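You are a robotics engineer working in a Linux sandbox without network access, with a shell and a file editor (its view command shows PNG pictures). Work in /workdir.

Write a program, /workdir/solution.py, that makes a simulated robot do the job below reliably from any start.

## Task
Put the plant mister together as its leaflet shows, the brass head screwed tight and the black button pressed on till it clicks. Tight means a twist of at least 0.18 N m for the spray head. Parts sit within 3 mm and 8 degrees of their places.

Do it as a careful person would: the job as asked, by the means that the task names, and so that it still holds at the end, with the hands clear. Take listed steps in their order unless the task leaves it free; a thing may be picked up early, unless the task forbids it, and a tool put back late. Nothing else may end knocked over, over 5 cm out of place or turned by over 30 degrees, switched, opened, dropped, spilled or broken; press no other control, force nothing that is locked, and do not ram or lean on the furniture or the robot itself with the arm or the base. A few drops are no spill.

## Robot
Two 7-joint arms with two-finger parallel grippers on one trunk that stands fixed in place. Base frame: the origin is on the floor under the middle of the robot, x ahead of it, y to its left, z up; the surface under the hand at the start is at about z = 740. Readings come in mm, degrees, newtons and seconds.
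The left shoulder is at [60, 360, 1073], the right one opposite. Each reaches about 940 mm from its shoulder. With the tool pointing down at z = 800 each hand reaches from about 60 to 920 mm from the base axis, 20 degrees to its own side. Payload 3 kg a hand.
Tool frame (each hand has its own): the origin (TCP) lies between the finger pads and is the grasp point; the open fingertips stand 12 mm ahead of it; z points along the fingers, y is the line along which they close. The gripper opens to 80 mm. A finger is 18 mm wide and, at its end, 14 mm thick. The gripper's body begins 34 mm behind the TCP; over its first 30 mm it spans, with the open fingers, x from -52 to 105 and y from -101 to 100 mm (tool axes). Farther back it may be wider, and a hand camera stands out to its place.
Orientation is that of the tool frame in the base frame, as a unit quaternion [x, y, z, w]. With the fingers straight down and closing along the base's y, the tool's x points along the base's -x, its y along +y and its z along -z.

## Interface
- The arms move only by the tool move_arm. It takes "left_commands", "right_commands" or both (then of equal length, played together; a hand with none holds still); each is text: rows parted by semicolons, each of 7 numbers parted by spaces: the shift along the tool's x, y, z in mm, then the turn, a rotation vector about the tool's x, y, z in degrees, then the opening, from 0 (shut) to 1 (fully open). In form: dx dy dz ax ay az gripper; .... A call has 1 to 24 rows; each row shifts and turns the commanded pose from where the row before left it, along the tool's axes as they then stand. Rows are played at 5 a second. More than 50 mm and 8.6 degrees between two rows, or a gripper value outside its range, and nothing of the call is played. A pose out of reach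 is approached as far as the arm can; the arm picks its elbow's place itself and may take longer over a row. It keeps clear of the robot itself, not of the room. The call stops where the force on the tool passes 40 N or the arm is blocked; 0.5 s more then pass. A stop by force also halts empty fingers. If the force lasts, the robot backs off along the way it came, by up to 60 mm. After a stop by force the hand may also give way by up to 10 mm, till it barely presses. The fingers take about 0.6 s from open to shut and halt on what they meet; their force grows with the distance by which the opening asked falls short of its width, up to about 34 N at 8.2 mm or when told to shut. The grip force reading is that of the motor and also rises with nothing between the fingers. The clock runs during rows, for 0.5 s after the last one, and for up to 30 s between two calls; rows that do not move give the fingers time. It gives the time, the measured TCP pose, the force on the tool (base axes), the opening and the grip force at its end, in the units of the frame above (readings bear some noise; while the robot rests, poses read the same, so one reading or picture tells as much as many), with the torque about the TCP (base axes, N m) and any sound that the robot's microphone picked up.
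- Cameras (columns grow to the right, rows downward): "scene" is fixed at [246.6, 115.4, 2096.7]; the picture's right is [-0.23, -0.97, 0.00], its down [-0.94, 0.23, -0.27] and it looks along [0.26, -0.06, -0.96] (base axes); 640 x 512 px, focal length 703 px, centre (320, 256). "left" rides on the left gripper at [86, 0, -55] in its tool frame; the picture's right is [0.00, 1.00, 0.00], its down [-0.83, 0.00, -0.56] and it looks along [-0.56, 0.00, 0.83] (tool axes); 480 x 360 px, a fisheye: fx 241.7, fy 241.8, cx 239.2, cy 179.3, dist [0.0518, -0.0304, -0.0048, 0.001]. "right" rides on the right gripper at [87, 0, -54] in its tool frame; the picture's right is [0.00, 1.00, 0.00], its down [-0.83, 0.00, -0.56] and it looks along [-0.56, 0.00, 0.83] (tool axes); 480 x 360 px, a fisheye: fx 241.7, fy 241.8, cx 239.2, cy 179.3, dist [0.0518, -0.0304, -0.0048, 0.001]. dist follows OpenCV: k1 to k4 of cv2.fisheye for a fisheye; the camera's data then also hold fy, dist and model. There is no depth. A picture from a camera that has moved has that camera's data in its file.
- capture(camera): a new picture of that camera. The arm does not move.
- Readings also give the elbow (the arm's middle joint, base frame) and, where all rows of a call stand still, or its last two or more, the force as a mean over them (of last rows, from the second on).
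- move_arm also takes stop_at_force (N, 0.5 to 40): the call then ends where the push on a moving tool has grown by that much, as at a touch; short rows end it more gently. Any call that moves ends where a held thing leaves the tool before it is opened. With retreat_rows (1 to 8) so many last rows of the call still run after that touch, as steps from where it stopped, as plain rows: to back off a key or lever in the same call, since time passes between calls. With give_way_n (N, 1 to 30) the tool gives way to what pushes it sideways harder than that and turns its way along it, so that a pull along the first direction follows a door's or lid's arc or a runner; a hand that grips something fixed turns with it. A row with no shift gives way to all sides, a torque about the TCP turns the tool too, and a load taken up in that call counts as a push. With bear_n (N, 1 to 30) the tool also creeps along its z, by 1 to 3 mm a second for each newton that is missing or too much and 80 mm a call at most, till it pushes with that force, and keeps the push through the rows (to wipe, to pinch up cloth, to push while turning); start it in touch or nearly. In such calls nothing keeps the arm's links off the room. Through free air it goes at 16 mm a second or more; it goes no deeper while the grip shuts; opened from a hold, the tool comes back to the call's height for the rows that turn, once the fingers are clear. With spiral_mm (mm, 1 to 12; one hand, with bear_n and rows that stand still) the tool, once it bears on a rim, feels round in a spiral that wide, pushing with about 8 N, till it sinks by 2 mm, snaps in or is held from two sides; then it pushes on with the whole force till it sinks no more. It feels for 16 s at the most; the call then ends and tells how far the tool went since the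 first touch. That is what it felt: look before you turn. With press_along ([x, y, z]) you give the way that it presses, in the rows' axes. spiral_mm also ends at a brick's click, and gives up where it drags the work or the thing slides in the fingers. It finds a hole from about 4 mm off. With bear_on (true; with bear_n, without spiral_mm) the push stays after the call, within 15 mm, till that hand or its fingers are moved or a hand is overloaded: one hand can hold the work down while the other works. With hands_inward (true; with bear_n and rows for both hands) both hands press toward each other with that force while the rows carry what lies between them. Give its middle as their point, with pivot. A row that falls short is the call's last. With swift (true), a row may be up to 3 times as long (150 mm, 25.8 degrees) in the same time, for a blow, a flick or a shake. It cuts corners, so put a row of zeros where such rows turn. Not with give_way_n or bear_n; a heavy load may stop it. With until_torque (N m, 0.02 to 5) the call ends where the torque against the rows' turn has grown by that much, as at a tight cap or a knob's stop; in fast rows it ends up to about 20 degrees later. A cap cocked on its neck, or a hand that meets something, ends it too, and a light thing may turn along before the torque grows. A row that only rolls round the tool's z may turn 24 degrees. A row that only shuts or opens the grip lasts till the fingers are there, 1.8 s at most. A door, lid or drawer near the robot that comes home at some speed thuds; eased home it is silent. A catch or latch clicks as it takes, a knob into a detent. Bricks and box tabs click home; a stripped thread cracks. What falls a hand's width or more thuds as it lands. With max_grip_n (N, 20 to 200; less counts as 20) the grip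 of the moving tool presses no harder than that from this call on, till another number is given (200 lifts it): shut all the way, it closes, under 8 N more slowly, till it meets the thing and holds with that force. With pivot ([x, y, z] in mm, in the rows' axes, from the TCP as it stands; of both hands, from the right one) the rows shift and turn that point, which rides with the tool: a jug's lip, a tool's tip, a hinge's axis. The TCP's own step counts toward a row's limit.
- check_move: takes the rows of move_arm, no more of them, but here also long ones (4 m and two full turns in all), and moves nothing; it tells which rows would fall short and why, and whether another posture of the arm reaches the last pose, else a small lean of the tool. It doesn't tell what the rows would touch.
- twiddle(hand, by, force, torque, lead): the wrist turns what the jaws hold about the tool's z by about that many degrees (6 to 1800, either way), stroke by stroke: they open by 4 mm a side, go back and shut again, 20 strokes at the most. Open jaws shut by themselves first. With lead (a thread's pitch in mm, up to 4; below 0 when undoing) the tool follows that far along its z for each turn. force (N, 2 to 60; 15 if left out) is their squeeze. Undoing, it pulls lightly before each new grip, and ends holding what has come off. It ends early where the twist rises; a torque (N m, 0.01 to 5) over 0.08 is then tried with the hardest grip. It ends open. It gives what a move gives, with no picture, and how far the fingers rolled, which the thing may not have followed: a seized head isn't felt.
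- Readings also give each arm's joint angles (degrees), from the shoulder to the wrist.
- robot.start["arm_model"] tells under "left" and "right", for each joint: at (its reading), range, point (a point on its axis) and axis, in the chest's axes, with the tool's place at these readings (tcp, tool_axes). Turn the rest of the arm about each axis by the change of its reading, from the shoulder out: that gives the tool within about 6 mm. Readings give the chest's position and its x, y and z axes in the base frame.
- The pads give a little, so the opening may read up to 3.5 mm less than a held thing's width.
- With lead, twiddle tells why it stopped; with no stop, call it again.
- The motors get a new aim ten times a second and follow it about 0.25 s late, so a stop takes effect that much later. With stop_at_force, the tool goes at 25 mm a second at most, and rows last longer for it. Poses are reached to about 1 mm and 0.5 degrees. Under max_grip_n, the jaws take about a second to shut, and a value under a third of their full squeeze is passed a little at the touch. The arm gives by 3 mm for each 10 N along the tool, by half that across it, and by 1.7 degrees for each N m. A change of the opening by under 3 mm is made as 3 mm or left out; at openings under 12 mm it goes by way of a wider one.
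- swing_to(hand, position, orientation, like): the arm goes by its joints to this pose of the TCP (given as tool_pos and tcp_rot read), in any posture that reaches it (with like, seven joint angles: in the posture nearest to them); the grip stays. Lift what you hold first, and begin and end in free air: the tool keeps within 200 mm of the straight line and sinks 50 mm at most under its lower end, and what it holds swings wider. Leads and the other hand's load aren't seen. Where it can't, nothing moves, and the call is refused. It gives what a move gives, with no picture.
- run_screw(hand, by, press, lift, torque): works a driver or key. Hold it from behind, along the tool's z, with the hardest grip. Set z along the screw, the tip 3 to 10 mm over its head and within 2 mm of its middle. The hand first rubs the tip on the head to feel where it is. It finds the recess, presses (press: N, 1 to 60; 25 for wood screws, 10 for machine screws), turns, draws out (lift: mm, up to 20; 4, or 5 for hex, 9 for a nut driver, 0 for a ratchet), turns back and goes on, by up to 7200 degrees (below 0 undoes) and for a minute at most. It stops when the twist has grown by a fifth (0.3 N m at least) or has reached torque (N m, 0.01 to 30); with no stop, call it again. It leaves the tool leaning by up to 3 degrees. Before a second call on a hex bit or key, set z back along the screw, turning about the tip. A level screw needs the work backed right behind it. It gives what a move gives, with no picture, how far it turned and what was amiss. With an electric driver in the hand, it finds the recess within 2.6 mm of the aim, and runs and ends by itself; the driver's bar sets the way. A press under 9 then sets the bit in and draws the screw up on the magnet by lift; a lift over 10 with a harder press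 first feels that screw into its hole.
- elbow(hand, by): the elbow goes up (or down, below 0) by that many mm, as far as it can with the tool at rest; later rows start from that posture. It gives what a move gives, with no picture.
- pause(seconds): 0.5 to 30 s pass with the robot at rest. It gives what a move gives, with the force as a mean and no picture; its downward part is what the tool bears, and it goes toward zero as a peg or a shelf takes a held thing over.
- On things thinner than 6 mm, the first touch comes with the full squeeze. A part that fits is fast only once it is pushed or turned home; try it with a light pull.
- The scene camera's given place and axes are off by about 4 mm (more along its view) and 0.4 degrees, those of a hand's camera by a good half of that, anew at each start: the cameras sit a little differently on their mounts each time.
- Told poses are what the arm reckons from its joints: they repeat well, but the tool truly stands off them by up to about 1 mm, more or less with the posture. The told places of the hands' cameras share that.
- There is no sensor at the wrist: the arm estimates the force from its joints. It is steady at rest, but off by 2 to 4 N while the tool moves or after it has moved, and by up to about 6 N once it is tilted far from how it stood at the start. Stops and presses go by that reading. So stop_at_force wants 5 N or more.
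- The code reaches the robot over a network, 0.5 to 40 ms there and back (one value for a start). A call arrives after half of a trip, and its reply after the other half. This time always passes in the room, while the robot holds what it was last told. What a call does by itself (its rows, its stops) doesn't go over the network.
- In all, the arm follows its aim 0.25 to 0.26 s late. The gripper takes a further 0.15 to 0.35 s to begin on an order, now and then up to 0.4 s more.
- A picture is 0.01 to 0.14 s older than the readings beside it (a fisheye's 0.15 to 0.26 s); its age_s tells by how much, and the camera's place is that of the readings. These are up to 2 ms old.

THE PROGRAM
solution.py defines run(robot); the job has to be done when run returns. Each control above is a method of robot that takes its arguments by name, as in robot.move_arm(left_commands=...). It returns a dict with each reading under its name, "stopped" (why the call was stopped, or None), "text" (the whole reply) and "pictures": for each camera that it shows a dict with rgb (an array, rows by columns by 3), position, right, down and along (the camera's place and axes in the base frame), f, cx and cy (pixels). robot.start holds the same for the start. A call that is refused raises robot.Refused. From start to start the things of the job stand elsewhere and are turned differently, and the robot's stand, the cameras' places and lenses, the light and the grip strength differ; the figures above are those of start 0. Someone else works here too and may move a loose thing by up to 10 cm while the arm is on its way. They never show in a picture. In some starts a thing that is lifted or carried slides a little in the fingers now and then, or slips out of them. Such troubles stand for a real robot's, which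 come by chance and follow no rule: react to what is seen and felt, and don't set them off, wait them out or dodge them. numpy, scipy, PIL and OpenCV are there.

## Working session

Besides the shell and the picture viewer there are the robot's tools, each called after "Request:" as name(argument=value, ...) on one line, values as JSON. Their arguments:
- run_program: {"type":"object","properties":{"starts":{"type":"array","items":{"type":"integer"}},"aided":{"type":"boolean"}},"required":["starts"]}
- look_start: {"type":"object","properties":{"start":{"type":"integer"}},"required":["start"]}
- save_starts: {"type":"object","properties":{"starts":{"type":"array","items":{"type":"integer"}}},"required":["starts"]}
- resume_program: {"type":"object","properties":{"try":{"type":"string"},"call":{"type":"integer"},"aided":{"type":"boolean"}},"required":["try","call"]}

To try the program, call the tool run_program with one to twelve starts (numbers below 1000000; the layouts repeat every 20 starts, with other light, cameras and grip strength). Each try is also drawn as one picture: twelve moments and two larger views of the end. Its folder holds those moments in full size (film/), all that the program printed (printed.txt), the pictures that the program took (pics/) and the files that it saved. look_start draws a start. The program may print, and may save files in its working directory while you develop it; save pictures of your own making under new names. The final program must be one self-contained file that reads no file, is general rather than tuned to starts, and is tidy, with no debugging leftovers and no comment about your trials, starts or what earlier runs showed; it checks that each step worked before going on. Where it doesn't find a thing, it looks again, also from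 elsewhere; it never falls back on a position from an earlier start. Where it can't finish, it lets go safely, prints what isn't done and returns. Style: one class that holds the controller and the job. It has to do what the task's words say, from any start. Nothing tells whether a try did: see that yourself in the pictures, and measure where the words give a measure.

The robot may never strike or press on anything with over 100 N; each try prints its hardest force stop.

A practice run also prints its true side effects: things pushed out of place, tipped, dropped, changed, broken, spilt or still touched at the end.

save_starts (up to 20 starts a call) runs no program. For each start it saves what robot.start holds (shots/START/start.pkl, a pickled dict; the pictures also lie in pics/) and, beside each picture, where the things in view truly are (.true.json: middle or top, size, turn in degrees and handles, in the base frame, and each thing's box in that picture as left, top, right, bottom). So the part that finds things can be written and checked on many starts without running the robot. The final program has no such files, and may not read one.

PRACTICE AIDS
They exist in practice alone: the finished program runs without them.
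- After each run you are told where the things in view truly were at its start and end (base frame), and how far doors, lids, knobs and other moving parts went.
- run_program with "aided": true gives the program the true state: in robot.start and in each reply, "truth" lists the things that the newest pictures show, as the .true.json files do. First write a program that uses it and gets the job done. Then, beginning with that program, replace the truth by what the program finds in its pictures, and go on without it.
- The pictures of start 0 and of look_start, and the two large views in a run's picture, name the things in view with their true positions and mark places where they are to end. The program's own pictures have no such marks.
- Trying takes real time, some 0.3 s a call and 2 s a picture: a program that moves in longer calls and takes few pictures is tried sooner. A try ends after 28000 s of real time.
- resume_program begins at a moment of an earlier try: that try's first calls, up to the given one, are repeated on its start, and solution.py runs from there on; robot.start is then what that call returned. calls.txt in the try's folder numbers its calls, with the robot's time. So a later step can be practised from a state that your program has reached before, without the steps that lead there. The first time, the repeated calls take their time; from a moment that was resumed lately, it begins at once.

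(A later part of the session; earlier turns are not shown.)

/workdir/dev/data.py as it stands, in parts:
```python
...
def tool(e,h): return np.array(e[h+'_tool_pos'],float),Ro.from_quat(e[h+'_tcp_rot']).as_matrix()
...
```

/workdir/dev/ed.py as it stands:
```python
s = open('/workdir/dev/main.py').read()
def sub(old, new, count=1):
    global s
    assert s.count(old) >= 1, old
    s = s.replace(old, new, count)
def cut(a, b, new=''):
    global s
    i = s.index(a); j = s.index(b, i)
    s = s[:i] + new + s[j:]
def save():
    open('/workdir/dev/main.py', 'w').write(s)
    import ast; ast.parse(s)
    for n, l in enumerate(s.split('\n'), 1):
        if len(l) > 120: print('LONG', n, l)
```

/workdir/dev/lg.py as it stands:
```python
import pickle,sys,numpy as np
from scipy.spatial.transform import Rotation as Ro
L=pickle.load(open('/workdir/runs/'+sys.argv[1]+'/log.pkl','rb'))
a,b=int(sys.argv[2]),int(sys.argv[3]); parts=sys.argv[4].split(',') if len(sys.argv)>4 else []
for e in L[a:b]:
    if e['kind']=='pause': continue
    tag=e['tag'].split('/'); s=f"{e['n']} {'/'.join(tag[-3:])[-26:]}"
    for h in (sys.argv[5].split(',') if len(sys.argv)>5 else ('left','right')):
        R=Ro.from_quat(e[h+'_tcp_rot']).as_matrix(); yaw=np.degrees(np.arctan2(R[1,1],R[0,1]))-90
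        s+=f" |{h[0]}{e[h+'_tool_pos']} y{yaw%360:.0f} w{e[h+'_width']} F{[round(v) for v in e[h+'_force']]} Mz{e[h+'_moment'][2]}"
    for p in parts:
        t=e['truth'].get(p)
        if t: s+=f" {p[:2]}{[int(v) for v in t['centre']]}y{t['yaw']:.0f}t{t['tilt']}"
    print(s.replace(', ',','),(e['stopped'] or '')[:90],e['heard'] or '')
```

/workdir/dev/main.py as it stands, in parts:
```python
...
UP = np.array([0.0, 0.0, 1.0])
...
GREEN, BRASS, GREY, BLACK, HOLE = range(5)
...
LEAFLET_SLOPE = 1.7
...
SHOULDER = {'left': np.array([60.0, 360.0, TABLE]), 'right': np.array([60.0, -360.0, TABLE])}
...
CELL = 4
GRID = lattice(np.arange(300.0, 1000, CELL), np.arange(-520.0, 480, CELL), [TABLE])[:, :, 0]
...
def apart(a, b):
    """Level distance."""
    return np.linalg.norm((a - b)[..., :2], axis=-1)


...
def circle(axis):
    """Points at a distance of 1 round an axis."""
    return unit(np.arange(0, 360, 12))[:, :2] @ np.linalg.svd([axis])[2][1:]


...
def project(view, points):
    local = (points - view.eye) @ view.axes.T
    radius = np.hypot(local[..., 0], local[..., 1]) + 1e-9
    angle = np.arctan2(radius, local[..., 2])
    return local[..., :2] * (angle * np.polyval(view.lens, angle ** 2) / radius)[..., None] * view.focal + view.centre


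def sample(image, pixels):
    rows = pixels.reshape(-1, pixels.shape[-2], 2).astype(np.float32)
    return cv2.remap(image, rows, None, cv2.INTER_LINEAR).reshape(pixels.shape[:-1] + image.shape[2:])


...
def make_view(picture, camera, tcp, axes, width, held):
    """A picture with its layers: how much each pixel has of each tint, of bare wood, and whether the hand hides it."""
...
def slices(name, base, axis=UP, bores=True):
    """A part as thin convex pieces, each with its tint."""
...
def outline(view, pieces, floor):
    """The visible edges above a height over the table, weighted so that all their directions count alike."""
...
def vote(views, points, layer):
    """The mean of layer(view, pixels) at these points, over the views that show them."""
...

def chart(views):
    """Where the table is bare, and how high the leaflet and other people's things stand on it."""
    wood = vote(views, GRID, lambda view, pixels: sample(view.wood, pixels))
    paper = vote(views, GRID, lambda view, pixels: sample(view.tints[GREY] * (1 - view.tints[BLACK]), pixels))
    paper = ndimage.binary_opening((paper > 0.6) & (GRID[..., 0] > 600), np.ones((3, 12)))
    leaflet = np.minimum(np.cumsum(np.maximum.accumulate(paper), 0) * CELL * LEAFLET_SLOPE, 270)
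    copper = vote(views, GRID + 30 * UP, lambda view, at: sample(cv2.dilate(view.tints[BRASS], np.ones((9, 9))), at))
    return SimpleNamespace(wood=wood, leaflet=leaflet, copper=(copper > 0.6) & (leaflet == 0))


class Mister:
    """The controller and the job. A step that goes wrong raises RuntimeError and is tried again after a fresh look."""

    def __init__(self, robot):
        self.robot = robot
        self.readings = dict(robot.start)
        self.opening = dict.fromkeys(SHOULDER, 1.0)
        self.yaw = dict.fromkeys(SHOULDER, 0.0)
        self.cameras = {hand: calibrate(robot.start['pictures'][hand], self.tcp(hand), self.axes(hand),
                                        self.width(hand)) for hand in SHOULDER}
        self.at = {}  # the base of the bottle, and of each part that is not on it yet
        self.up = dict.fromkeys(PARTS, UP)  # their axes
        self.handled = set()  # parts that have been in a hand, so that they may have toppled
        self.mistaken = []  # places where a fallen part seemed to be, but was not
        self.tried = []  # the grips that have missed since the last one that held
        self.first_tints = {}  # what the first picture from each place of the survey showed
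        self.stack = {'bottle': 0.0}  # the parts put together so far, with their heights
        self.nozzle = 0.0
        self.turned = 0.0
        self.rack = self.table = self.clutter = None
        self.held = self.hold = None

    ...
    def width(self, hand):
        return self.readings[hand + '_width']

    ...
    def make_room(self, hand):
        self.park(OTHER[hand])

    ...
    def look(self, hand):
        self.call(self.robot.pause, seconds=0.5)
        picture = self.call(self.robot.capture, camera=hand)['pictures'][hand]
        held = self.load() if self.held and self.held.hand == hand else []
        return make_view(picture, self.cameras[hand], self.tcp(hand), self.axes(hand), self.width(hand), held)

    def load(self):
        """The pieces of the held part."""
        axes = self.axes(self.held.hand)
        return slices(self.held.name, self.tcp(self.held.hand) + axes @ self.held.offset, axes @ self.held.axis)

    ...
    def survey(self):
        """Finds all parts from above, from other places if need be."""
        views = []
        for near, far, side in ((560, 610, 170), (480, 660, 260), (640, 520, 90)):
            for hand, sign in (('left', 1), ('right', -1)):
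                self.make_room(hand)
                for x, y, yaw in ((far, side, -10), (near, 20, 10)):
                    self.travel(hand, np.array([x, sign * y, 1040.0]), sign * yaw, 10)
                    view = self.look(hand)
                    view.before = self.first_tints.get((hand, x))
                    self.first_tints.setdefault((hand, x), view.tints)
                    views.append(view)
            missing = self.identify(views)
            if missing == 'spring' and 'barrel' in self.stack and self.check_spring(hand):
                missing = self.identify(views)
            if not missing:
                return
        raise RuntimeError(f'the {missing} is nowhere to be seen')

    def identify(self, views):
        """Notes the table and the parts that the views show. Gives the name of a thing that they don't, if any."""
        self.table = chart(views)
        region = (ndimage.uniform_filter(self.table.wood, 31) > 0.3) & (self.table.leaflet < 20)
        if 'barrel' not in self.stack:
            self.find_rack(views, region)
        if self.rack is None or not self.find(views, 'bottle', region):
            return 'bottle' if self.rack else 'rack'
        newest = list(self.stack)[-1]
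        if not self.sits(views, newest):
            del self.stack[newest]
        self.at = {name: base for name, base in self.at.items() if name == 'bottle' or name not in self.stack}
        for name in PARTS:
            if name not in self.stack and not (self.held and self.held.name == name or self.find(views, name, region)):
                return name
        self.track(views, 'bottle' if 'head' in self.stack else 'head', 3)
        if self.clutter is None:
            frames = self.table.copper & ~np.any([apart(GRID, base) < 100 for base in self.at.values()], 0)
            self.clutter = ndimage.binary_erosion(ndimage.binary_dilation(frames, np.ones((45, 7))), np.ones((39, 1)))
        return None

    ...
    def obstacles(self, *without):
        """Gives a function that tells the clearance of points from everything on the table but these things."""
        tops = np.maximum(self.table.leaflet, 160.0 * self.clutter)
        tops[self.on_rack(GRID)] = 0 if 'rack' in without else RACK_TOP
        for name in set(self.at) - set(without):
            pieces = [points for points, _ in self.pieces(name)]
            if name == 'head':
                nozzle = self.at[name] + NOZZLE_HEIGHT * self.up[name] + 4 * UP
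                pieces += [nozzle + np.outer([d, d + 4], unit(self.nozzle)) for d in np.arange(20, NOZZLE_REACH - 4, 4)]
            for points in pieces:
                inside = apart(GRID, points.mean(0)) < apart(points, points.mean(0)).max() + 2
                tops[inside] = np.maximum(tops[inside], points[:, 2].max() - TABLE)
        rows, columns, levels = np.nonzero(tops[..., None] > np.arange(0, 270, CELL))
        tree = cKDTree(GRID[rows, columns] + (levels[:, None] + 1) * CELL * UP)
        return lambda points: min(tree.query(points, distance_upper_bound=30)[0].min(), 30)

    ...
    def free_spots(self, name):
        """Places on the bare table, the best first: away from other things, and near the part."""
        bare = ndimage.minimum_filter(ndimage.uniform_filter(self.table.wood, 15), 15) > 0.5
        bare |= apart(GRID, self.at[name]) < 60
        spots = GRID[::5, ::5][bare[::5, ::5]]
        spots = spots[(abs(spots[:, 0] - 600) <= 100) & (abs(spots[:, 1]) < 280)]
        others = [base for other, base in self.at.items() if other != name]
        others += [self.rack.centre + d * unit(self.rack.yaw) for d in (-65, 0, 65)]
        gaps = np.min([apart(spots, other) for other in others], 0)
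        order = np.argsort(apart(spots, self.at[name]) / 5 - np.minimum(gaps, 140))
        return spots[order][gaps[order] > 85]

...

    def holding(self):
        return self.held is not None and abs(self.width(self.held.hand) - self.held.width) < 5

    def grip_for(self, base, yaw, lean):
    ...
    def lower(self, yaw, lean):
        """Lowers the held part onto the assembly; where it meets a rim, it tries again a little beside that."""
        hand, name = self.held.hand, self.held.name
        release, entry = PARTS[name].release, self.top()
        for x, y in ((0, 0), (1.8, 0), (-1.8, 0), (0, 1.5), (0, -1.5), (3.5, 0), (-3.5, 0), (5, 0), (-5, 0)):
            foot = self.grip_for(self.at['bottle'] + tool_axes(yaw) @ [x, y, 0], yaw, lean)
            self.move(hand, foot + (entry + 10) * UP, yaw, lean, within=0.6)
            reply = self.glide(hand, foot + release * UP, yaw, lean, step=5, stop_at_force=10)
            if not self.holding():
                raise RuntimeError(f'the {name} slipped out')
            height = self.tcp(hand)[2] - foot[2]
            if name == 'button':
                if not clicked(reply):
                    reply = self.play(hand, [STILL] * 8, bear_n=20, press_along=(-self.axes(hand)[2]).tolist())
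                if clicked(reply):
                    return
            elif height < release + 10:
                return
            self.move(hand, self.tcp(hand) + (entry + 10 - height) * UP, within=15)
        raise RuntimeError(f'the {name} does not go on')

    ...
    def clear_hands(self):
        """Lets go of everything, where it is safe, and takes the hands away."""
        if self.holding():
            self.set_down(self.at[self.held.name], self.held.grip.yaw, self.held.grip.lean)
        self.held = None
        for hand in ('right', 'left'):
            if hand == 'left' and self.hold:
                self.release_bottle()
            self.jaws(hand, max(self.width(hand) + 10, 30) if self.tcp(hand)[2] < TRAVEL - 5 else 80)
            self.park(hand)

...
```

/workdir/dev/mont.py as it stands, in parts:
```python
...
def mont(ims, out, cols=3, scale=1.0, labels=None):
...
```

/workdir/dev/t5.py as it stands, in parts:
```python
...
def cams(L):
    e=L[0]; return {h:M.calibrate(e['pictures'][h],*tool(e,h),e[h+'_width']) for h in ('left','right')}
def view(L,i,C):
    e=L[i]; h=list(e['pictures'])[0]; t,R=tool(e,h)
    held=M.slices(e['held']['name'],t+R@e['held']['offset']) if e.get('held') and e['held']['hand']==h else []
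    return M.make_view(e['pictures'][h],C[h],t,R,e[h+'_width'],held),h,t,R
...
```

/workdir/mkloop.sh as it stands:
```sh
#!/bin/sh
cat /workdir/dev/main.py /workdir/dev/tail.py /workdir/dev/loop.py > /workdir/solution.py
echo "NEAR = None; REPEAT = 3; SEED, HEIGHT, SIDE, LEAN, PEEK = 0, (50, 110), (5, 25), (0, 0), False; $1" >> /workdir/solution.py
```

Request:
run_program(starts=[22,26,23,42], aided=true)

```text
start 22: the program ran to its end; ended at 187 s after 87 calls; force stops 0; side effects: none; picture: runs/038_start22/film.png
truly, at the start (base frame, mm): mister bottle middle [626.0, -205.0, 797.0], turned -109.0 degrees; pump barrel middle [649.0, -22.0, 807.0], turned -86.0 degrees; pump spring middle [651.0, -71.0, 788.0], turned -86.0 degrees; pump plunger middle [654.0, -121.0, 793.0], turned -86.0 degrees; spray head middle [550.0, -299.0, 756.0], turned 178.0 degrees; thumb button middle [561.0, -68.0, 748.0], turned 161.0 degrees; corner post middle [487.0, -510.0, 819.0], turned 0.0 degrees; corner post middle [487.0, -560.0, 819.0], turned -90.0 degrees; pump parts holder middle [651.0, -71.0, 761.0], turned -86.0 degrees; corner post middle [487.0, -610.0, 819.0], turned -90.0 degrees; mister leaflet middle [844.0, -90.0, 873.0], turned -92.0 degrees; corner post middle [487.0, -660.0, 819.0], turned -180.0 degrees; clear pane middle [637.0, -519.0, 803.0], turned 0.0 degrees; post holder middle [487.0, -585.0, 753.0], turned -90.0 degrees; clear pane middle [637.0, -563.0, 803.0], turned 0.0 degrees; clear pane middle [637.0, -607.0, 803.0], turned 0.0 degrees
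truly, at the end (base frame, mm): mister bottle middle [626.0, -205.0, 797.0], turned -109.0 degrees; pump barrel middle [626.0, -205.0, 811.0], turned 150.0 degrees; pump spring middle [651.0, -71.0, 788.0], turned -86.0 degrees; pump plunger middle [654.0, -121.0, 793.0], turned -86.0 degrees; spray head middle [550.0, -299.0, 756.0], turned 178.0 degrees; thumb button middle [561.0, -68.0, 748.0], turned 161.0 degrees; corner post middle [487.0, -510.0, 819.0], turned 0.0 degrees; corner post middle [487.0, -560.0, 819.0], turned -90.0 degrees; corner post middle [487.0, -610.0, 819.0], turned -90.0 degrees; corner post middle [487.0, -660.0, 819.0], turned -180.0 degrees; post holder middle [487.0, -585.0, 753.0], turned -90.0 degrees; clear pane middle [637.0, -519.0, 803.0], turned 0.0 degrees; clear pane middle [637.0, -563.0, 803.0], turned 0.0 degrees; clear pane middle [637.0, -607.0, 803.0], turned 0.0 degrees; clear pane middle [637.0, -651.0, 803.0], turned 0.0 degrees; pane holder middle [637.0, -585.0, 753.0], turned -90.0 degrees
barrel retaken after 21 calls, true tilt 85 upright 84.28940686250228

start 26: the program ran to its end; ended at 261 s after 117 calls; force stops 0; side effects: none; picture: runs/038_start26/film.png
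truly, at the start (base frame, mm): mister bottle middle [500.0, -18.0, 797.0], turned 111.0 degrees; pump barrel middle [648.0, 117.0, 807.0], turned -113.0 degrees; pump spring middle [628.0, 72.0, 788.0], turned -113.0 degrees; pump plunger middle [608.0, 26.0, 793.0], turned -113.0 degrees; spray head middle [534.0, -124.0, 756.0], turned -167.0 degrees; thumb button middle [593.0, -258.0, 748.0], turned 31.0 degrees; corner post middle [487.0, -460.0, 819.0], turned 0.0 degrees; clear pane middle [637.0, -469.0, 803.0], turned 0.0 degrees; corner post middle [487.0, -510.0, 819.0], turned -90.0 degrees; clear pane middle [637.0, -513.0, 803.0], turned 0.0 degrees; pump parts holder middle [628.0, 72.0, 761.0], turned -113.0 degrees; corner post middle [487.0, -560.0, 819.0], turned -90.0 degrees; clear pane middle [637.0, -557.0, 803.0], turned 0.0 degrees; post holder middle [487.0, -535.0, 753.0], turned -90.0 degrees; corner post middle [487.0, -610.0, 819.0], turned -180.0 degrees; pane holder middle [637.0, -535.0, 753.0], turned -90.0 degrees
truly, at the end (base frame, mm): mister bottle middle [500.0, -17.0, 797.0], turned 111.0 degrees; pump barrel middle [500.0, -18.0, 811.0], turned -61.0 degrees; pump spring middle [628.0, 72.0, 788.0], turned -113.0 degrees; pump plunger middle [608.0, 26.0, 793.0], turned -113.0 degrees; spray head middle [534.0, -124.0, 756.0], turned -167.0 degrees; thumb button middle [593.0, -258.0, 748.0], turned 31.0 degrees; corner post middle [487.0, -460.0, 819.0], turned 0.0 degrees; corner post middle [487.0, -510.0, 819.0], turned -90.0 degrees; corner post middle [487.0, -560.0, 819.0], turned -90.0 degrees; corner post middle [487.0, -610.0, 819.0], turned -180.0 degrees; post holder middle [487.0, -535.0, 753.0], turned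 -90.0 degrees; clear pane middle [637.0, -469.0, 803.0], turned 0.0 degrees; clear pane middle [637.0, -513.0, 803.0], turned 0.0 degrees; clear pane middle [637.0, -557.0, 803.0], turned 0.0 degrees; clear pane middle [637.0, -601.0, 803.0], turned 0.0 degrees; pane holder middle [637.0, -535.0, 753.0], turned -90.0 degrees
barrel retaken after 50 calls, true tilt 84 upright 84.28940686250328

start 23: the program ran to its end; ended at 449 s after 195 calls; force stops 0; side effects: none; picture: runs/038_start23/film.png
truly, at the start (base frame, mm): mister bottle middle [487.0, 133.0, 797.0], turned 14.0 degrees; pump barrel middle [667.0, 137.0, 807.0], turned -105.0 degrees; pump spring middle [653.0, 90.0, 788.0], turned -105.0 degrees; pump plunger middle [640.0, 41.0, 793.0], turned -105.0 degrees; spray head middle [691.0, -55.0, 756.0], turned -86.0 degrees; thumb button middle [650.0, -134.0, 748.0], turned 70.0 degrees; corner post middle [537.0, -360.0, 819.0], turned 0.0 degrees; clear pane middle [687.0, -369.0, 803.0], turned 0.0 degrees; pump parts holder middle [653.0, 90.0, 761.0], turned -105.0 degrees; mister leaflet middle [891.0, 20.0, 873.0], turned -90.0 degrees; corner post middle [537.0, -410.0, 819.0], turned -90.0 degrees; clear pane middle [687.0, -413.0, 803.0], turned 0.0 degrees; corner post middle [537.0, -460.0, 819.0], turned -90.0 degrees; clear pane middle [687.0, -457.0, 803.0], turned 0.0 degrees; pane holder middle [687.0, -435.0, 753.0], turned -90.0 degrees; post holder middle [537.0, -435.0, 753.0], turned -90.0 degrees
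truly, at the end (base frame, mm): mister bottle middle [487.0, 133.0, 797.0], turned 14.0 degrees; pump barrel middle [486.0, 133.0, 811.0], turned -50.0 degrees; pump spring middle [653.0, 90.0, 788.0], turned -105.0 degrees; pump plunger middle [640.0, 41.0, 793.0], turned -105.0 degrees; spray head middle [691.0, -55.0, 756.0], turned -86.0 degrees; thumb button middle [650.0, -134.0, 748.0], turned 70.0 degrees; corner post middle [537.0, -460.0, 819.0], turned -90.0 degrees; corner post middle [537.0, -510.0, 819.0], turned -180.0 degrees; corner post middle [537.0, -410.0, 819.0], turned -90.0 degrees; corner post middle [537.0, -360.0, 819.0], turned 0.0 degrees; post holder middle [537.0, -435.0, 753.0], turned -90.0 degrees; clear pane middle [687.0, -501.0, 803.0], turned 0.0 degrees; clear pane middle [687.0, -457.0, 803.0], turned 0.0 degrees; clear pane middle [687.0, -413.0, 803.0], turned 0.0 degrees; clear pane middle [687.0, -369.0, 803.0], turned 0.0 degrees; pane holder middle [687.0, -435.0, 753.0], turned -90.0 degrees
Trying again: the left hand was stopped: stopped in row 5 (left hand): the force on the tool changed by as much as was asked; the commanded pose now lies on the row's line, as far along as the tool got.
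Trying again: the left hand was stopped: stopped in row 2 (left hand): the force on the tool changed by as much as was asked; the commanded pose now lies on the row's line, as far along as the tool got.
barrel retaken after 129 calls, true tilt 84 upright 84.28940686250252

start 42: the program ran to its end; ended at 244 s after 115 calls; force stops 0; side effects: none; picture: runs/038_start42/film.png
truly, at the start (base frame, mm): mister bottle middle [626.0, -205.0, 797.0], turned -109.0 degrees; pump barrel middle [649.0, -22.0, 807.0], turned -86.0 degrees; pump spring middle [651.0, -71.0, 788.0], turned -86.0 degrees; pump plunger middle [654.0, -121.0, 793.0], turned -86.0 degrees; spray head middle [550.0, -299.0, 756.0], turned 178.0 degrees; thumb button middle [561.0, -68.0, 748.0], turned 161.0 degrees; corner post middle [487.0, -510.0, 819.0], turned 0.0 degrees; corner post middle [487.0, -560.0, 819.0], turned -90.0 degrees; corner post middle [487.0, -610.0, 819.0], turned -90.0 degrees; clear pane middle [637.0, -519.0, 803.0], turned 0.0 degrees; clear pane middle [637.0, -563.0, 803.0], turned 0.0 degrees; post holder middle [487.0, -585.0, 753.0], turned -90.0 degrees; pump parts holder middle [651.0, -71.0, 761.0], turned -86.0 degrees; corner post middle [487.0, -660.0, 819.0], turned -180.0 degrees; clear pane middle [637.0, -607.0, 803.0], turned 0.0 degrees
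truly, at the end (base frame, mm): mister bottle middle [532.0, -174.0, 797.0], turned -109.0 degrees; pump barrel middle [572.0, -276.0, 750.0], turned 100.0 degrees; pump spring middle [651.0, -71.0, 788.0], turned -86.0 degrees; pump plunger middle [654.0, -121.0, 793.0], turned -86.0 degrees; spray head middle [550.0, -299.0, 756.0], turned 178.0 degrees; thumb button middle [561.0, -68.0, 748.0], turned 161.0 degrees; corner post middle [487.0, -510.0, 819.0], turned 0.0 degrees; corner post middle [487.0, -560.0, 819.0], turned -90.0 degrees; corner post middle [487.0, -610.0, 819.0], turned -90.0 degrees; corner post middle [487.0, -660.0, 819.0], turned -180.0 degrees; post holder middle [487.0, -585.0, 753.0], turned -90.0 degrees; clear pane middle [637.0, -519.0, 803.0], turned 0.0 degrees; clear pane middle [637.0, -563.0, 803.0], turned 0.0 degrees; clear pane middle [637.0, -607.0, 803.0], turned 0.0 degrees; clear pane middle [637.0, -651.0, 803.0], turned 0.0 degrees; pane holder middle [637.0, -585.0, 753.0], turned -90.0 degrees
barrel retaken after 19 calls, true tilt 84 upright 84.28940686250257
```

```bash
cd /workdir; for s in 22 26 23 42; do echo == $s; grep -vE "survey" runs/038_start$s/dev.txt | cut -c1-150; done
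```

```text
== 22
25 pick right barrel w 18.5 inhand err [-0.5 -0.7  0. ]
50 find barrel 4 True tilt 84 b -82 true 85 err [-9.1 50.5  1. ] at [ 700. -444.  749.]
50 TOSSED barrel 85 [700.0, -444.0, 749.0]
65 find barrel 3 True tilt 84 b 100 true 85 err [-0.2  0.4  1. ] at [ 700. -444.  749.]
65 grip right barrel yaw -80 lean 0 upright 84 release None w 18 room 9
71 pick right barrel w 18.0 inhand err [-60.6  -0.  -18.3]
71 RETAKEN barrel 85
76 aim barrel err [-1.2 -1.6] inhand err [-61.8  -0.7 -19.2]
80 lowered barrel calls 4 stops 0
== 26
28 pick left barrel w 18.4 inhand err [-0.2 -0.2  0. ]
52 find barrel 4 True tilt 84 b -98 true 84 err [ 0.6 -1.7  0. ] at [752.  95. 750.]
52 TOSSED barrel 84 [752.0, 95.0, 750.0]
69 find barrel 3 True tilt 84 b -97 true 84 err [ 0.3 -0.3  0. ] at [752.  95. 750.]
69 grip left barrel yaw -97 lean -25 upright None release -25 w 6 room 4
74 pick left barrel w 4.6 inhand err [ 48.3   0.8 -40.4]
96 find barrel 3 True tilt 84 b -174 true 84 err [ 0.5 -0.1  1. ] at [465. 195. 749.]
96 grip left barrel yaw 6 lean 0 upright 84 release None w 18 room 30
102 pick left barrel w 18.1 inhand err [-60.8  -0.3 -15.4]
102 RETAKEN barrel 84
107 aim barrel err [ 0.1 -2.8] inhand err [-60.3  -0.7 -15.7]
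110 lowered barrel calls 3 stops 0
== 23
27 pick left barrel w 18.4 inhand err [ 0.1 -1.2  0. ]
51 find barrel 4 True tilt 84 b -97 true 84 err [-2.7 -1.5  0. ] at [776. 184. 750.]
51 TOSSED barrel 84 [776.0, 184.0, 750.0]
67 find barrel 3 True tilt 84 b -97 true 84 err [-1.   0.1  0. ] at [776. 184. 750.]
67 grip left barrel yaw 83 lean 0 upright 84 release None w 18 room 0
88 find barrel 4 True tilt 84 b -97 true 84 err [-2.5 -0.9  0. ] at [776. 184. 750.]
104 find barrel 3 True tilt 84 b -97 true 84 err [-0.9  0.1  0. ] at [776. 184. 750.]
104 grip left barrel yaw -97 lean -25 upright None release -25 w 6 room 22
129 find barrel 4 True tilt 84 b -98 true 84 err [-2.5 -1.   0. ] at [776. 184. 750.]
146 find barrel 3 True tilt 84 b -97 true 84 err [-0.9  0.   0. ] at [776. 184. 750.]
146 grip left barrel yaw 83 lean 25 upright None release 25 w 6 room 22
152 pick left barrel w 4.4 inhand err [-48.1   0.2 -39.6]
174 find barrel 3 True tilt 84 b 169 true 84 err [-0.7 -0.1  1. ] at [526. 270. 749.]
174 grip left barrel yaw -11 lean 0 upright 84 release None w 18 room 18
180 pick left barrel w 18.4 inhand err [-60.6  -0.1 -15.6]
180 RETAKEN barrel 84
184 aim barrel err [-0.1  0. ] inhand err [-60.8  -0.8 -14.9]
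187 lowered barrel calls 3 stops 0
== 42
24 pick right barrel w 18.2 inhand err [-0.6 -1.8 -1. ]
47 find barrel 4 True tilt 84 b -103 true 84 err [ 0.3 -2.2  0. ] at [ 696. -169.  750.]
47 TOSSED barrel 84 [696.0, -169.0, 750.0]
61 find barrel 3 True tilt 84 b -103 true 84 err [0.2 0.  0. ] at [ 696. -169.  750.]
61 grip right barrel yaw 77 lean 0 upright 84 release None w 18 room 1
66 pick right barrel w 17.9 inhand err [-61.3   0.6 -19.7]
66 RETAKEN barrel 84
93 aim barrel err [-0.6  1.1] inhand err [-63.5   1.2 -32.5]
108 lowered barrel calls 15 stops 3
```

```bash
cd /workdir; python3 dev/lg.py 038_start42 62 115 barrel,bottle right | grep -v "survey" | cut -c1-190; cd dev; cat > t30.py <<'E'
from t19 import *
L=load('/workdir/runs/038_start23'); ims=[]
for i in (20,55,92,133):
    tb=L[i]['state']['table']; im=np.dstack([np.clip(tb.leaflet,0,255),tb.wood*160,(tb.leaflet>0)*120]).astype(np.uint8)
    ims.append(cv2.resize(im[::-1,::-1],None,fx=1.5,fy=1.5,interpolation=cv2.INTER_NEAREST))
mont(ims,'/tmp/a.png',cols=4)
E
python3 t30.py
```

```text
62 travel/move/glide |r[695.5,-175.4,1010.5] y96 w34.2 F[-1,1,1] Mz-0.1 ba[696,-169,750]y-17t84 bo[542,-194,797]y-109t0  
63 travel/move/glide |r[682.4,-228.5,1009.8] y77 w34.2 F[1,1,2] Mz-0.1 ba[696,-169,750]y-17t84 bo[542,-194,797]y-109t0  
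64 pick/move/glide |r[683.0,-229.2,775.9] y77 w34.2 F[-2,0,3] Mz0.05 ba[696,-169,750]y-17t84 bo[542,-194,797]y-109t0  
65 pick/move/glide |r[682.0,-228.7,757.3] y77 w34.2 F[-2,2,6] Mz0.15 ba[696,-169,750]y-17t84 bo[542,-194,797]y-109t0  
66 pick/pick/jaws |r[681.9,-228.5,757.1] y77 w17.9 F[-2,3,4] Mz0.15 ba[696,-169,749]y-18t84 bo[542,-194,797]y-109t0  
67 carry/move/glide |r[685.2,-229.2,1002.0] y77 w17.9 F[-1,0,1] Mz0.06 ba[699,-170,994]y-18t84 bo[542,-194,797]y-109t0  
68 carry/move/glide |r[681.6,-228.6,1003.2] y77 w17.9 F[-1,1,0] Mz0.07 ba[696,-170,995]y-18t84 bo[542,-194,797]y-109t0  
69 carry/move/glide |r[626.3,-203.0,1003.2] y120 w17.9 F[0,3,2] Mz0.02 ba[596,-151,991]y24t80 bo[542,-194,797]y-109t0  
71 aim/look |r[626.4,-202.8,1002.9] y120 w17.9 F[0,1,1] Mz0.1 ba[596,-151,991]y24t80 bo[542,-194,797]y-109t0  
72 travel/move/glide |r[626.3,-202.9,1010.8] y120 w17.9 F[-1,1,2] Mz-0.05 ba[596,-151,999]y24t80 bo[542,-194,797]y-109t0  
73 travel/move/glide |r[378.9,-479.1,1050.2] y360 w17.9 F[-2,1,0] Mz0.08 ba[439,-479,1038]y-97t80 bo[542,-194,797]y-109t0  
74 travel/move/glide |r[379.2,-479.5,1050.3] y0 w17.9 F[0,0,1] Mz-0.08 ba[439,-480,1038]y-96t80 bo[542,-194,797]y-109t0  
77 travel/move/glide |r[379.1,-479.7,1050.3] y0 w17.9 F[0,2,1] Mz-0.05 ba[439,-480,1038]y-97t80 bo[542,-194,797]y-109t0  
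80 travel/move/glide |r[379.2,-479.5,1050.4] y0 w17.9 F[-2,0,2] Mz0.15 ba[439,-480,1038]y-96t80 bo[542,-194,797]y-109t0  
81 travel/move/glide |r[379.2,-479.4,1050.4] y0 w17.9 F[0,0,2] Mz0.09 ba[439,-480,1038]y-96t80 bo[542,-194,797]y-109t0  
82 travel/move/glide |r[611.5,-171.4,1040.5] y10 w17.9 F[-1,0,1] Mz0.08 ba[668,-162,1019]y-92t70 bo[542,-194,797]y-109t0  
83 travel/move/glide |r[609.7,-169.6,1040.0] y10 w17.9 F[0,-1,0] Mz-0.03 ba[666,-160,1018]y-92t70 bo[542,-194,797]y-109t0  
86 travel/move/glide |r[559.4,-19.0,1040.7] y350 w17.9 F[-2,0,1] Mz-0.07 ba[616,-29,1019]y-112t70 bo[542,-194,797]y-109t0  
89 carry/move/glide |r[559.6,-19.9,1040.3] y350 w17.9 F[-1,1,1] Mz-0.08 ba[616,-30,1019]y-112t70 bo[542,-194,797]y-109t0  
90 carry/move/glide |r[541.2,-193.6,1041.3] y124 w17.9 F[-2,1,1] Mz-0.01 ba[508,-144,1027]y26t77 bo[542,-194,797]y-109t0  
91 carry/move/glide |r[542.4,-193.6,1002.8] y124 w17.9 F[0,1,0] Mz0.15 ba[510,-144,989]y26t77 bo[542,-194,797]y-109t0  
93 aim/look |r[542.3,-193.4,1003.0] y124 w17.9 F[-1,2,0] Mz0.12 ba[510,-144,989]y26t77 bo[542,-194,797]y-109t0  
94 lower/move/glide |r[540.9,-193.0,988.0] y124 w17.9 F[3,5,0] Mz-0.62 ba[546,-200,927]y3t8 bo[542,-194,797]y-109t0  
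95 lower/lower/glide |r[540.5,-192.4,975.9] y124 w17.9 F[4,5,-1] Mz-0.73 ba[545,-200,916]y3t8 bo[542,-195,798]y-109t0 stopped in row 4 (right hand): the force on the tool changed by as much 
96 lower/move/glide |r[539.7,-192.4,987.9] y124 w17.9 F[4,6,-1] Mz-0.72 ba[545,-199,927]y3t8 bo[542,-194,797]y-109t0  
97 lower/move/glide |r[542.5,-193.9,987.9] y124 w17.9 F[5,5,1] Mz-0.91 ba[547,-201,927]y3t8 bo[542,-194,797]y-109t0  
98 lower/move/glide |r[541.4,-194.1,988.9] y124 w17.9 F[3,6,0] Mz-0.95 ba[546,-202,928]y4t8 bo[542,-194,797]y-109t0  
99 lower/lower/glide |r[542.4,-194.5,917.5] y124 w17.9 F[6,6,2] Mz-0.9 ba[551,-207,858]y4t14 bo[540,-190,798]y-107t0 stopped in row 17 (right hand): the force on the tool changed by as much 
100 lower/move/glide |r[542.1,-194.5,987.9] y124 w17.9 F[3,4,0] Mz-0.73 ba[549,-205,926]y4t12 bo[540,-190,797]y-107t0  
101 lower/move/glide |r[538.9,-191.0,987.9] y124 w17.9 F[4,6,0] Mz-0.91 ba[546,-202,926]y4t12 bo[540,-190,797]y-107t0  
102 lower/move/glide |r[539.4,-190.8,988.8] y124 w17.9 F[4,6,-2] Mz-0.78 ba[547,-202,927]y5t12 bo[540,-190,797]y-107t0  
103 lower/lower/glide |r[540.2,-191.8,920.3] y124 w17.9 F[4,7,0] Mz-0.77 ba[549,-204,859]y5t14 bo[538,-185,797]y-106t0 stopped in row 16 (right hand): the force on the tool changed by as muc
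104 lower/move/glide |r[539.3,-190.7,987.4] y124 w17.9 F[3,4,0] Mz-0.55 ba[548,-203,926]y5t14 bo[538,-185,797]y-106t0  
105 lower/move/glide |r[540.2,-193.2,988.3] y124 w17.9 F[5,6,-1] Mz-0.71 ba[549,-206,927]y5t15 bo[538,-185,797]y-106t0  
106 lower/move/glide |r[539.1,-193.5,988.3] y124 w17.9 F[4,5,-1] Mz-0.73 ba[548,-206,927]y4t14 bo[538,-185,797]y-106t0  
107 lower/lower/glide |r[539.4,-195.4,893.0] y124 w17.9 F[4,3,3] Mz-0.32 ba[548,-208,831]y5t15 bo[536,-182,799]y-106t4  
108 lower/lower/glide |r[538.8,-194.8,872.8] y124 w17.9 F[3,4,1] Mz-0.38 ba[547,-207,811]y5t14 bo[532,-173,798]y-109t2  
109 let_go/jaws |r[538.8,-194.8,872.9] y124 w37.9 F[3,4,1] Mz-0.39 ba[572,-276,750]y100t84 bo[532,-174,797]y-109t0  
110 let_go/move/glide |r[538.9,-194.1,932.8] y124 w37.9 F[5,6,-1] Mz-0.85 ba[572,-276,750]y100t84 bo[532,-174,797]y-109t0  
111 move/glide |r[538.4,-194.2,933.2] y124 w37.9 F[0,1,2] Mz-0.08 ba[572,-276,750]y100t84 bo[532,-174,797]y-109t0  
112 clear_hands/jaws |r[538.7,-194.1,933.0] y124 w47.8 F[0,0,1] Mz0.0 ba[572,-276,750]y100t84 bo[532,-174,797]y-109t0  
113 travel/move/glide |r[539.0,-194.4,1009.8] y124 w47.8 F[0,0,0] Mz-0.13 ba[572,-276,750]y100t84 bo[532,-174,797]y-109t0  
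114 travel/move/glide |r[379.8,-479.6,1050.1] y360 w47.8 F[-2,1,0] Mz-0.14 ba[572,-276,750]y100t84 bo[532,-174,797]y-109t0  
```

View /tmp/a.png

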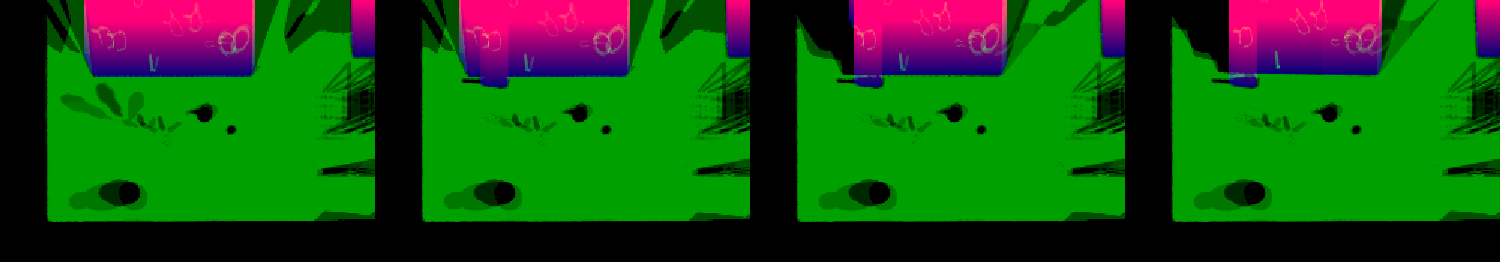

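```bash
cd /workdir/dev; cat > t31.py <<'E'
from t19 import *
ims=[]
for r,i in (('038_start42',71),('038_start42',93),('038_start22',76),('038_start26',107),('037_start72',168),('037_start72',217)):
    L=load('/workdir/runs/'+r); e=L[i]; h=list(e['pictures'])[0]; C=cams(L); t,R=tool(e,h); H=e['held']
    v=M.make_view(e['pictures'][h],C[h],t,R,e[h+'_width'],[]); im=cv2.resize(v.rgb,None,fx=2,fy=2,interpolation=cv2.INTER_CUBIC)
    ed=M.outline(v,M.slices(H['name'],t+R@H['offset'],R@H['axis']),0)
    for x,y in M.project(v,ed.points)[::2]: cv2.circle(im,(int(2*x+1),int(2*y+1)),1,(255,0,0),-1)
    ims.append(im[:560,360:600])
mont(ims,'/tmp/a.png',cols=6)
E
python3 t31.py
```

```text
(no output)
```

View /tmp/a.png

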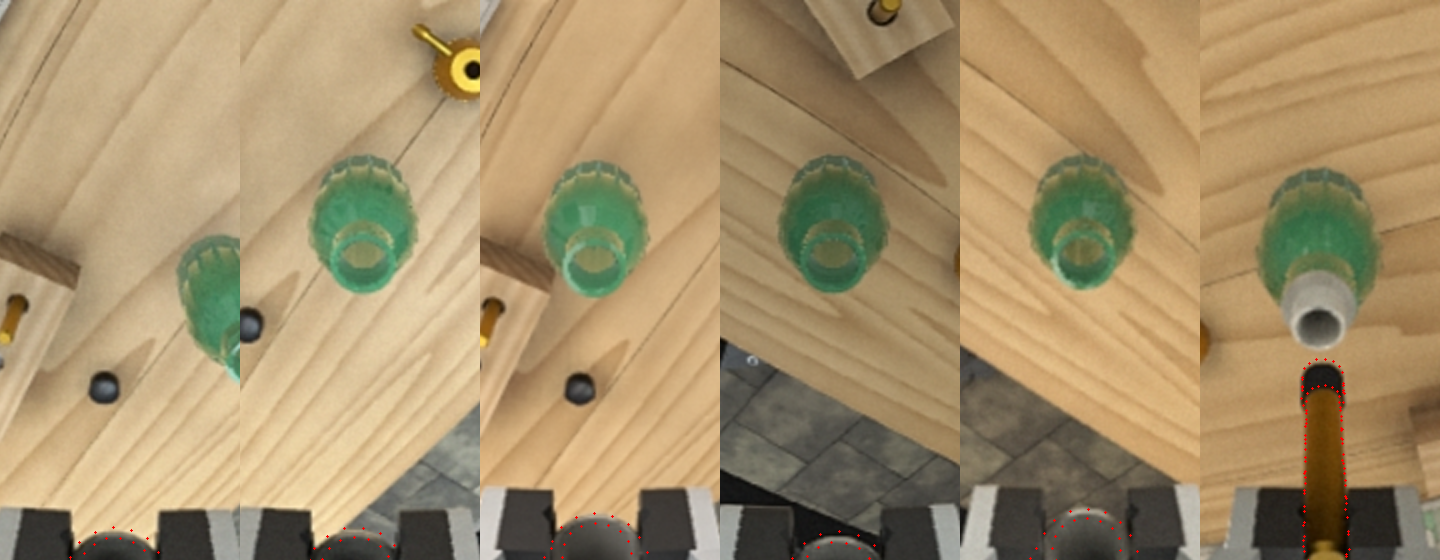

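```bash
cd /workdir/dev; sed -i 's/im\[:560,360:600\]/im[480:,360:600]/' t31.py; python3 t31.py
```

```text
(no output)
```

View /tmp/a.png

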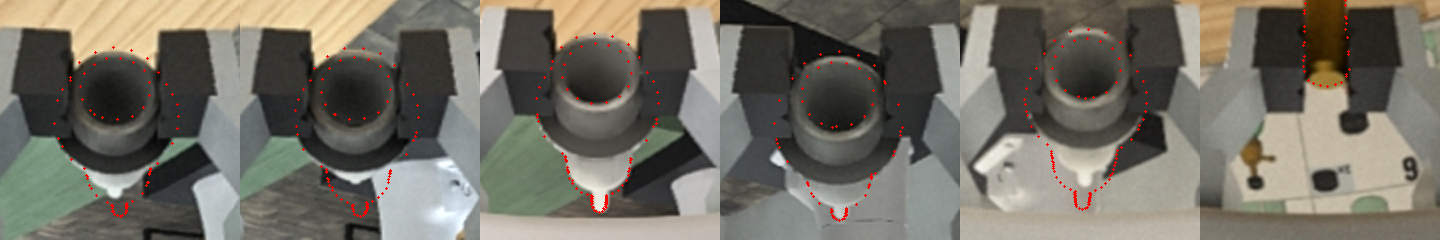

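```bash
cd /workdir/dev; python3 - <<'E'
from ed import *
cut("def chart(views):","class Mister:",'''def chart_leaflet(views):
    """How high the leaflet stands over each place of the table; it leans back from its front edge."""
    paper = vote(views, GRID, lambda view, pixels: sample(view.tints[GREY] * (1 - view.tints[BLACK]), pixels))
    paper = ndimage.binary_opening((paper > 0.6) & (GRID[..., 0] > 600), np.ones((3, 12)))
    return np.minimum(np.cumsum(np.maximum.accumulate(paper), 0) * CELL * LEAFLET_SLOPE, 270)


def chart_clutter(views, region):
    """Where in this region the copper frames of someone else's work stand."""
    copper = vote(views, GRID + 30 * UP, lambda view, at: sample(cv2.dilate(view.tints[BRASS], np.ones((9, 9))), at))
    return ndimage.binary_erosion(ndimage.binary_dilation((copper > 0.6) & region, np.ones((45, 7))), np.ones((39, 1)))


''')
sub("""        self.table = chart(views)
        region = (ndimage.uniform_filter(self.table.wood, 31) > 0.3) & (self.table.leaflet < 20)
""","""        self.wood = vote(views, GRID, lambda view, pixels: sample(view.wood, pixels))
        if self.clutter is None:
            self.leaflet = chart_leaflet(views)
        region = (ndimage.uniform_filter(self.wood, 31) > 0.3) & (self.leaflet < 12)
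""")
sub("""            frames = self.table.copper & ~np.any([apart(GRID, base) < 100 for base in self.at.values()], 0)
            self.clutter = ndimage.binary_erosion(ndimage.binary_dilation(frames, np.ones((45, 7))), np.ones((39, 1)))
""","""            ours = np.any([self.leaflet > 0, *(apart(GRID, base) < 100 for base in self.at.values())], 0)
            self.clutter = chart_clutter(views, ~ours)
""")
sub("self.rack = self.table = self.clutter = None","self.wood = self.leaflet = self.clutter = None  # charts of the table\n        self.rack = None")
sub("np.maximum(self.table.leaflet, 160.0","np.maximum(self.leaflet, 160.0")
sub("ndimage.uniform_filter(self.table.wood, 15)","ndimage.uniform_filter(self.wood, 15)")
sub("""                self.make_room(hand)
                for x, y, yaw in""","""                self.make_room(hand)
                if not self.holds(hand):
                    self.opening[hand] = 1.0
                for x, y, yaw in""")
sub("held = self.load() if self.held and self.held.hand == hand else []","held = self.load() if self.holds(hand) else []")
sub("""    def holding(self):
        return self.held is not None and abs(self.width(self.held.hand) - self.held.width) < 5
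""","""    def holds(self, hand):
        return self.held is not None and self.held.hand == hand and abs(self.width(hand) - self.held.width) < 5
""")
sub("if not self.holding():","if not self.holds(hand):")
sub("        if self.holding():\n","        if any(map(self.holds, SHOULDER)):\n")
save()
E
grep -n "table\b" main.py | grep self; grep -n "holding" main.py; sed -i 's/self.table.leaflet/self.leaflet/' loop.py; grep -n "def cut" -A8 ed.py; sed -n '/^def chart_leaflet/,/^class Mister/p' main.py | head -20
cd ..; ./mkloop.sh "DROPS=['barrel']; HEIGHT=(10,20); LEAN=(80,88); REPEAT=2; NEAR=(25,50); SEED=1"
```

```text
432:        self.wood = self.leaflet = self.clutter = None  # charts of the table
6:def cut(a, b, new=''):
7-    global s
8-    i = s.index(a); j = s.index(b, i)
9-    s = s[:i] + new + s[j:]
10-def save():
11-    open('/workdir/dev/main.py', 'w').write(s)
12-    import ast; ast.parse(s)
13-    for n, l in enumerate(s.split('\n'), 1):
14-        if len(l) > 120: print('LONG', n, l)
def chart_leaflet(views):
    """How high the leaflet stands over each place of the table; it leans back from its front edge."""
    paper = vote(views, GRID, lambda view, pixels: sample(view.tints[GREY] * (1 - view.tints[BLACK]), pixels))
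    paper = ndimage.binary_opening((paper > 0.6) & (GRID[..., 0] > 600), np.ones((3, 12)))
    return np.minimum(np.cumsum(np.maximum.accumulate(paper), 0) * CELL * LEAFLET_SLOPE, 270)


def chart_clutter(views, region):
    """Where in this region the copper frames of someone else's work stand."""
    copper = vote(views, GRID + 30 * UP, lambda view, at: sample(cv2.dilate(view.tints[BRASS], np.ones((9, 9))), at))
    return ndimage.binary_erosion(ndimage.binary_dilation((copper > 0.6) & region, np.ones((45, 7))), np.ones((39, 1)))


class Mister:
```

Request:
run_program(starts=[26,23,42], aided=true)

```text
start 26: the program ran to its end; ended at 556 s after 253 calls; force stops 0; side effects: none; picture: runs/039_start26/film.png
truly, at the start (base frame, mm): mister bottle middle [500.0, -18.0, 797.0], turned 111.0 degrees; pump barrel middle [648.0, 117.0, 807.0], turned -113.0 degrees; pump spring middle [628.0, 72.0, 788.0], turned -113.0 degrees; pump plunger middle [608.0, 26.0, 793.0], turned -113.0 degrees; spray head middle [534.0, -124.0, 756.0], turned -167.0 degrees; thumb button middle [593.0, -258.0, 748.0], turned 31.0 degrees; corner post middle [487.0, -460.0, 819.0], turned 0.0 degrees; clear pane middle [637.0, -469.0, 803.0], turned 0.0 degrees; corner post middle [487.0, -510.0, 819.0], turned -90.0 degrees; clear pane middle [637.0, -513.0, 803.0], turned 0.0 degrees; pump parts holder middle [628.0, 72.0, 761.0], turned -113.0 degrees; corner post middle [487.0, -560.0, 819.0], turned -90.0 degrees; clear pane middle [637.0, -557.0, 803.0], turned 0.0 degrees; post holder middle [487.0, -535.0, 753.0], turned -90.0 degrees; corner post middle [487.0, -610.0, 819.0], turned -180.0 degrees; pane holder middle [637.0, -535.0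, 753.0], turned -90.0 degrees
truly, at the end (base frame, mm): mister bottle middle [500.0, -17.0, 797.0], turned 111.0 degrees; pump barrel middle [500.0, -17.0, 811.0], turned 147.0 degrees; pump spring middle [628.0, 72.0, 788.0], turned -113.0 degrees; pump plunger middle [608.0, 26.0, 793.0], turned -113.0 degrees; spray head middle [534.0, -124.0, 756.0], turned -167.0 degrees; thumb button middle [593.0, -258.0, 748.0], turned 31.0 degrees; corner post middle [487.0, -460.0, 819.0], turned 0.0 degrees; corner post middle [487.0, -510.0, 819.0], turned -90.0 degrees; corner post middle [487.0, -560.0, 819.0], turned -90.0 degrees; corner post middle [487.0, -610.0, 819.0], turned -180.0 degrees; post holder middle [487.0, -535.0, 753.0], turned -90.0 degrees; clear pane middle [637.0, -469.0, 803.0], turned 0.0 degrees; clear pane middle [637.0, -513.0, 803.0], turned 0.0 degrees; clear pane middle [637.0, -557.0, 803.0], turned 0.0 degrees; clear pane middle [637.0, -601.0, 803.0], turned 0.0 degrees; pane holder middle [637.0, -535.0, 753.0], turned -90.0 degrees
barrel retaken after 76 calls, true tilt 84 upright 84.28940686250282
Trying again: the fingers shut to 26 mm on the barrel.
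barrel retaken after 86 calls, true tilt 85 upright 84.28940686250246

start 23: the program ran to its end; ended at 757 s after 304 calls; force stops 0; side effects: none; picture: runs/039_start23/film.png
truly, at the start (base frame, mm): mister bottle middle [487.0, 133.0, 797.0], turned 14.0 degrees; pump barrel middle [667.0, 137.0, 807.0], turned -105.0 degrees; pump spring middle [653.0, 90.0, 788.0], turned -105.0 degrees; pump plunger middle [640.0, 41.0, 793.0], turned -105.0 degrees; spray head middle [691.0, -55.0, 756.0], turned -86.0 degrees; thumb button middle [650.0, -134.0, 748.0], turned 70.0 degrees; corner post middle [537.0, -360.0, 819.0], turned 0.0 degrees; clear pane middle [687.0, -369.0, 803.0], turned 0.0 degrees; pump parts holder middle [653.0, 90.0, 761.0], turned -105.0 degrees; mister leaflet middle [891.0, 20.0, 873.0], turned -90.0 degrees; corner post middle [537.0, -410.0, 819.0], turned -90.0 degrees; clear pane middle [687.0, -413.0, 803.0], turned 0.0 degrees; corner post middle [537.0, -460.0, 819.0], turned -90.0 degrees; clear pane middle [687.0, -457.0, 803.0], turned 0.0 degrees; pane holder middle [687.0, -435.0, 753.0], turned -90.0 degrees; post holder middle [537.0, -435.0, 753.0], turned -90.0 degrees
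truly, at the end (base frame, mm): mister bottle middle [487.0, 133.0, 797.0], turned 14.0 degrees; pump barrel middle [487.0, 133.0, 811.0], turned 163.0 degrees; pump spring middle [653.0, 90.0, 788.0], turned -105.0 degrees; pump plunger middle [640.0, 41.0, 793.0], turned -105.0 degrees; spray head middle [691.0, -55.0, 756.0], turned -86.0 degrees; thumb button middle [650.0, -141.0, 748.0], turned 72.0 degrees; corner post middle [537.0, -460.0, 819.0], turned -90.0 degrees; corner post middle [537.0, -510.0, 819.0], turned -180.0 degrees; corner post middle [537.0, -410.0, 819.0], turned -90.0 degrees; corner post middle [537.0, -360.0, 819.0], turned -4.0 degrees; post holder middle [537.0, -435.0, 753.0], turned -90.0 degrees; clear pane middle [687.0, -457.0, 803.0], turned 0.0 degrees; clear pane middle [687.0, -501.0, 803.0], turned 0.0 degrees; clear pane middle [687.0, -413.0, 803.0], turned 0.0 degrees; clear pane middle [687.0, -369.0, 803.0], turned 0.0 degrees; pane holder middle [687.0, -435.0, 753.0], turned -90.0 degrees
barrel retaken after 50 calls, true tilt 85 upright 84.28940686250255
Trying again: the right hand was stopped: stopped in row 5 (right hand): the force on the tool changed by as much as was asked; the commanded pose now lies on the row's line, as far along as the tool got.
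Trying again: the right hand was stopped: stopped in row 5 (right hand): the force on the tool changed by as much as was asked; the commanded pose now lies on the row's line, as far along as the tool got.
Trying again: the right hand was stopped: stopped in row 5 (right hand): the force on the tool changed by as much as was asked; the commanded pose now lies on the row's line, as far along as the tool got.
Trying again: the fingers shut to 26 mm on the barrel.
barrel retaken after 163 calls, true tilt 84 upright 84.28940686250274

start 42: the program ran to its end; ended at 287 s after 124 calls; force stops 0; side effects: none; picture: runs/039_start42/film.png
truly, at the start (base frame, mm): mister bottle middle [626.0, -205.0, 797.0], turned -109.0 degrees; pump barrel middle [649.0, -22.0, 807.0], turned -86.0 degrees; pump spring middle [651.0, -71.0, 788.0], turned -86.0 degrees; pump plunger middle [654.0, -121.0, 793.0], turned -86.0 degrees; spray head middle [550.0, -299.0, 756.0], turned 178.0 degrees; thumb button middle [561.0, -68.0, 748.0], turned 161.0 degrees; corner post middle [487.0, -510.0, 819.0], turned 0.0 degrees; corner post middle [487.0, -560.0, 819.0], turned -90.0 degrees; corner post middle [487.0, -610.0, 819.0], turned -90.0 degrees; clear pane middle [637.0, -519.0, 803.0], turned 0.0 degrees; clear pane middle [637.0, -563.0, 803.0], turned 0.0 degrees; post holder middle [487.0, -585.0, 753.0], turned -90.0 degrees; pump parts holder middle [651.0, -71.0, 761.0], turned -86.0 degrees; corner post middle [487.0, -660.0, 819.0], turned -180.0 degrees; clear pane middle [637.0, -607.0, 803.0], turned 0.0 degrees
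truly, at the end (base frame, mm): mister bottle middle [626.0, -205.0, 797.0], turned -109.0 degrees; pump barrel middle [626.0, -205.0, 811.0], turned -28.0 degrees; pump spring middle [651.0, -71.0, 788.0], turned -86.0 degrees; pump plunger middle [654.0, -121.0, 793.0], turned -86.0 degrees; spray head middle [562.0, -309.0, 756.0], turned 20.0 degrees; thumb button middle [561.0, -68.0, 748.0], turned 161.0 degrees; corner post middle [487.0, -510.0, 819.0], turned 0.0 degrees; corner post middle [487.0, -560.0, 819.0], turned -90.0 degrees; corner post middle [487.0, -610.0, 819.0], turned -90.0 degrees; corner post middle [487.0, -660.0, 819.0], turned -180.0 degrees; post holder middle [487.0, -585.0, 753.0], turned -90.0 degrees; clear pane middle [637.0, -519.0, 803.0], turned 0.0 degrees; clear pane middle [637.0, -563.0, 803.0], turned 0.0 degrees; clear pane middle [637.0, -607.0, 803.0], turned 0.0 degrees; clear pane middle [637.0, -651.0, 803.0], turned 0.0 degrees; pane holder middle [637.0, -585.0, 753.0], turned -90.0 degrees
barrel retaken after 21 calls, true tilt 85 upright 84.28940686250277
slip
barrel retaken after 20 calls, true tilt 85 upright 84.28940686250309
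```

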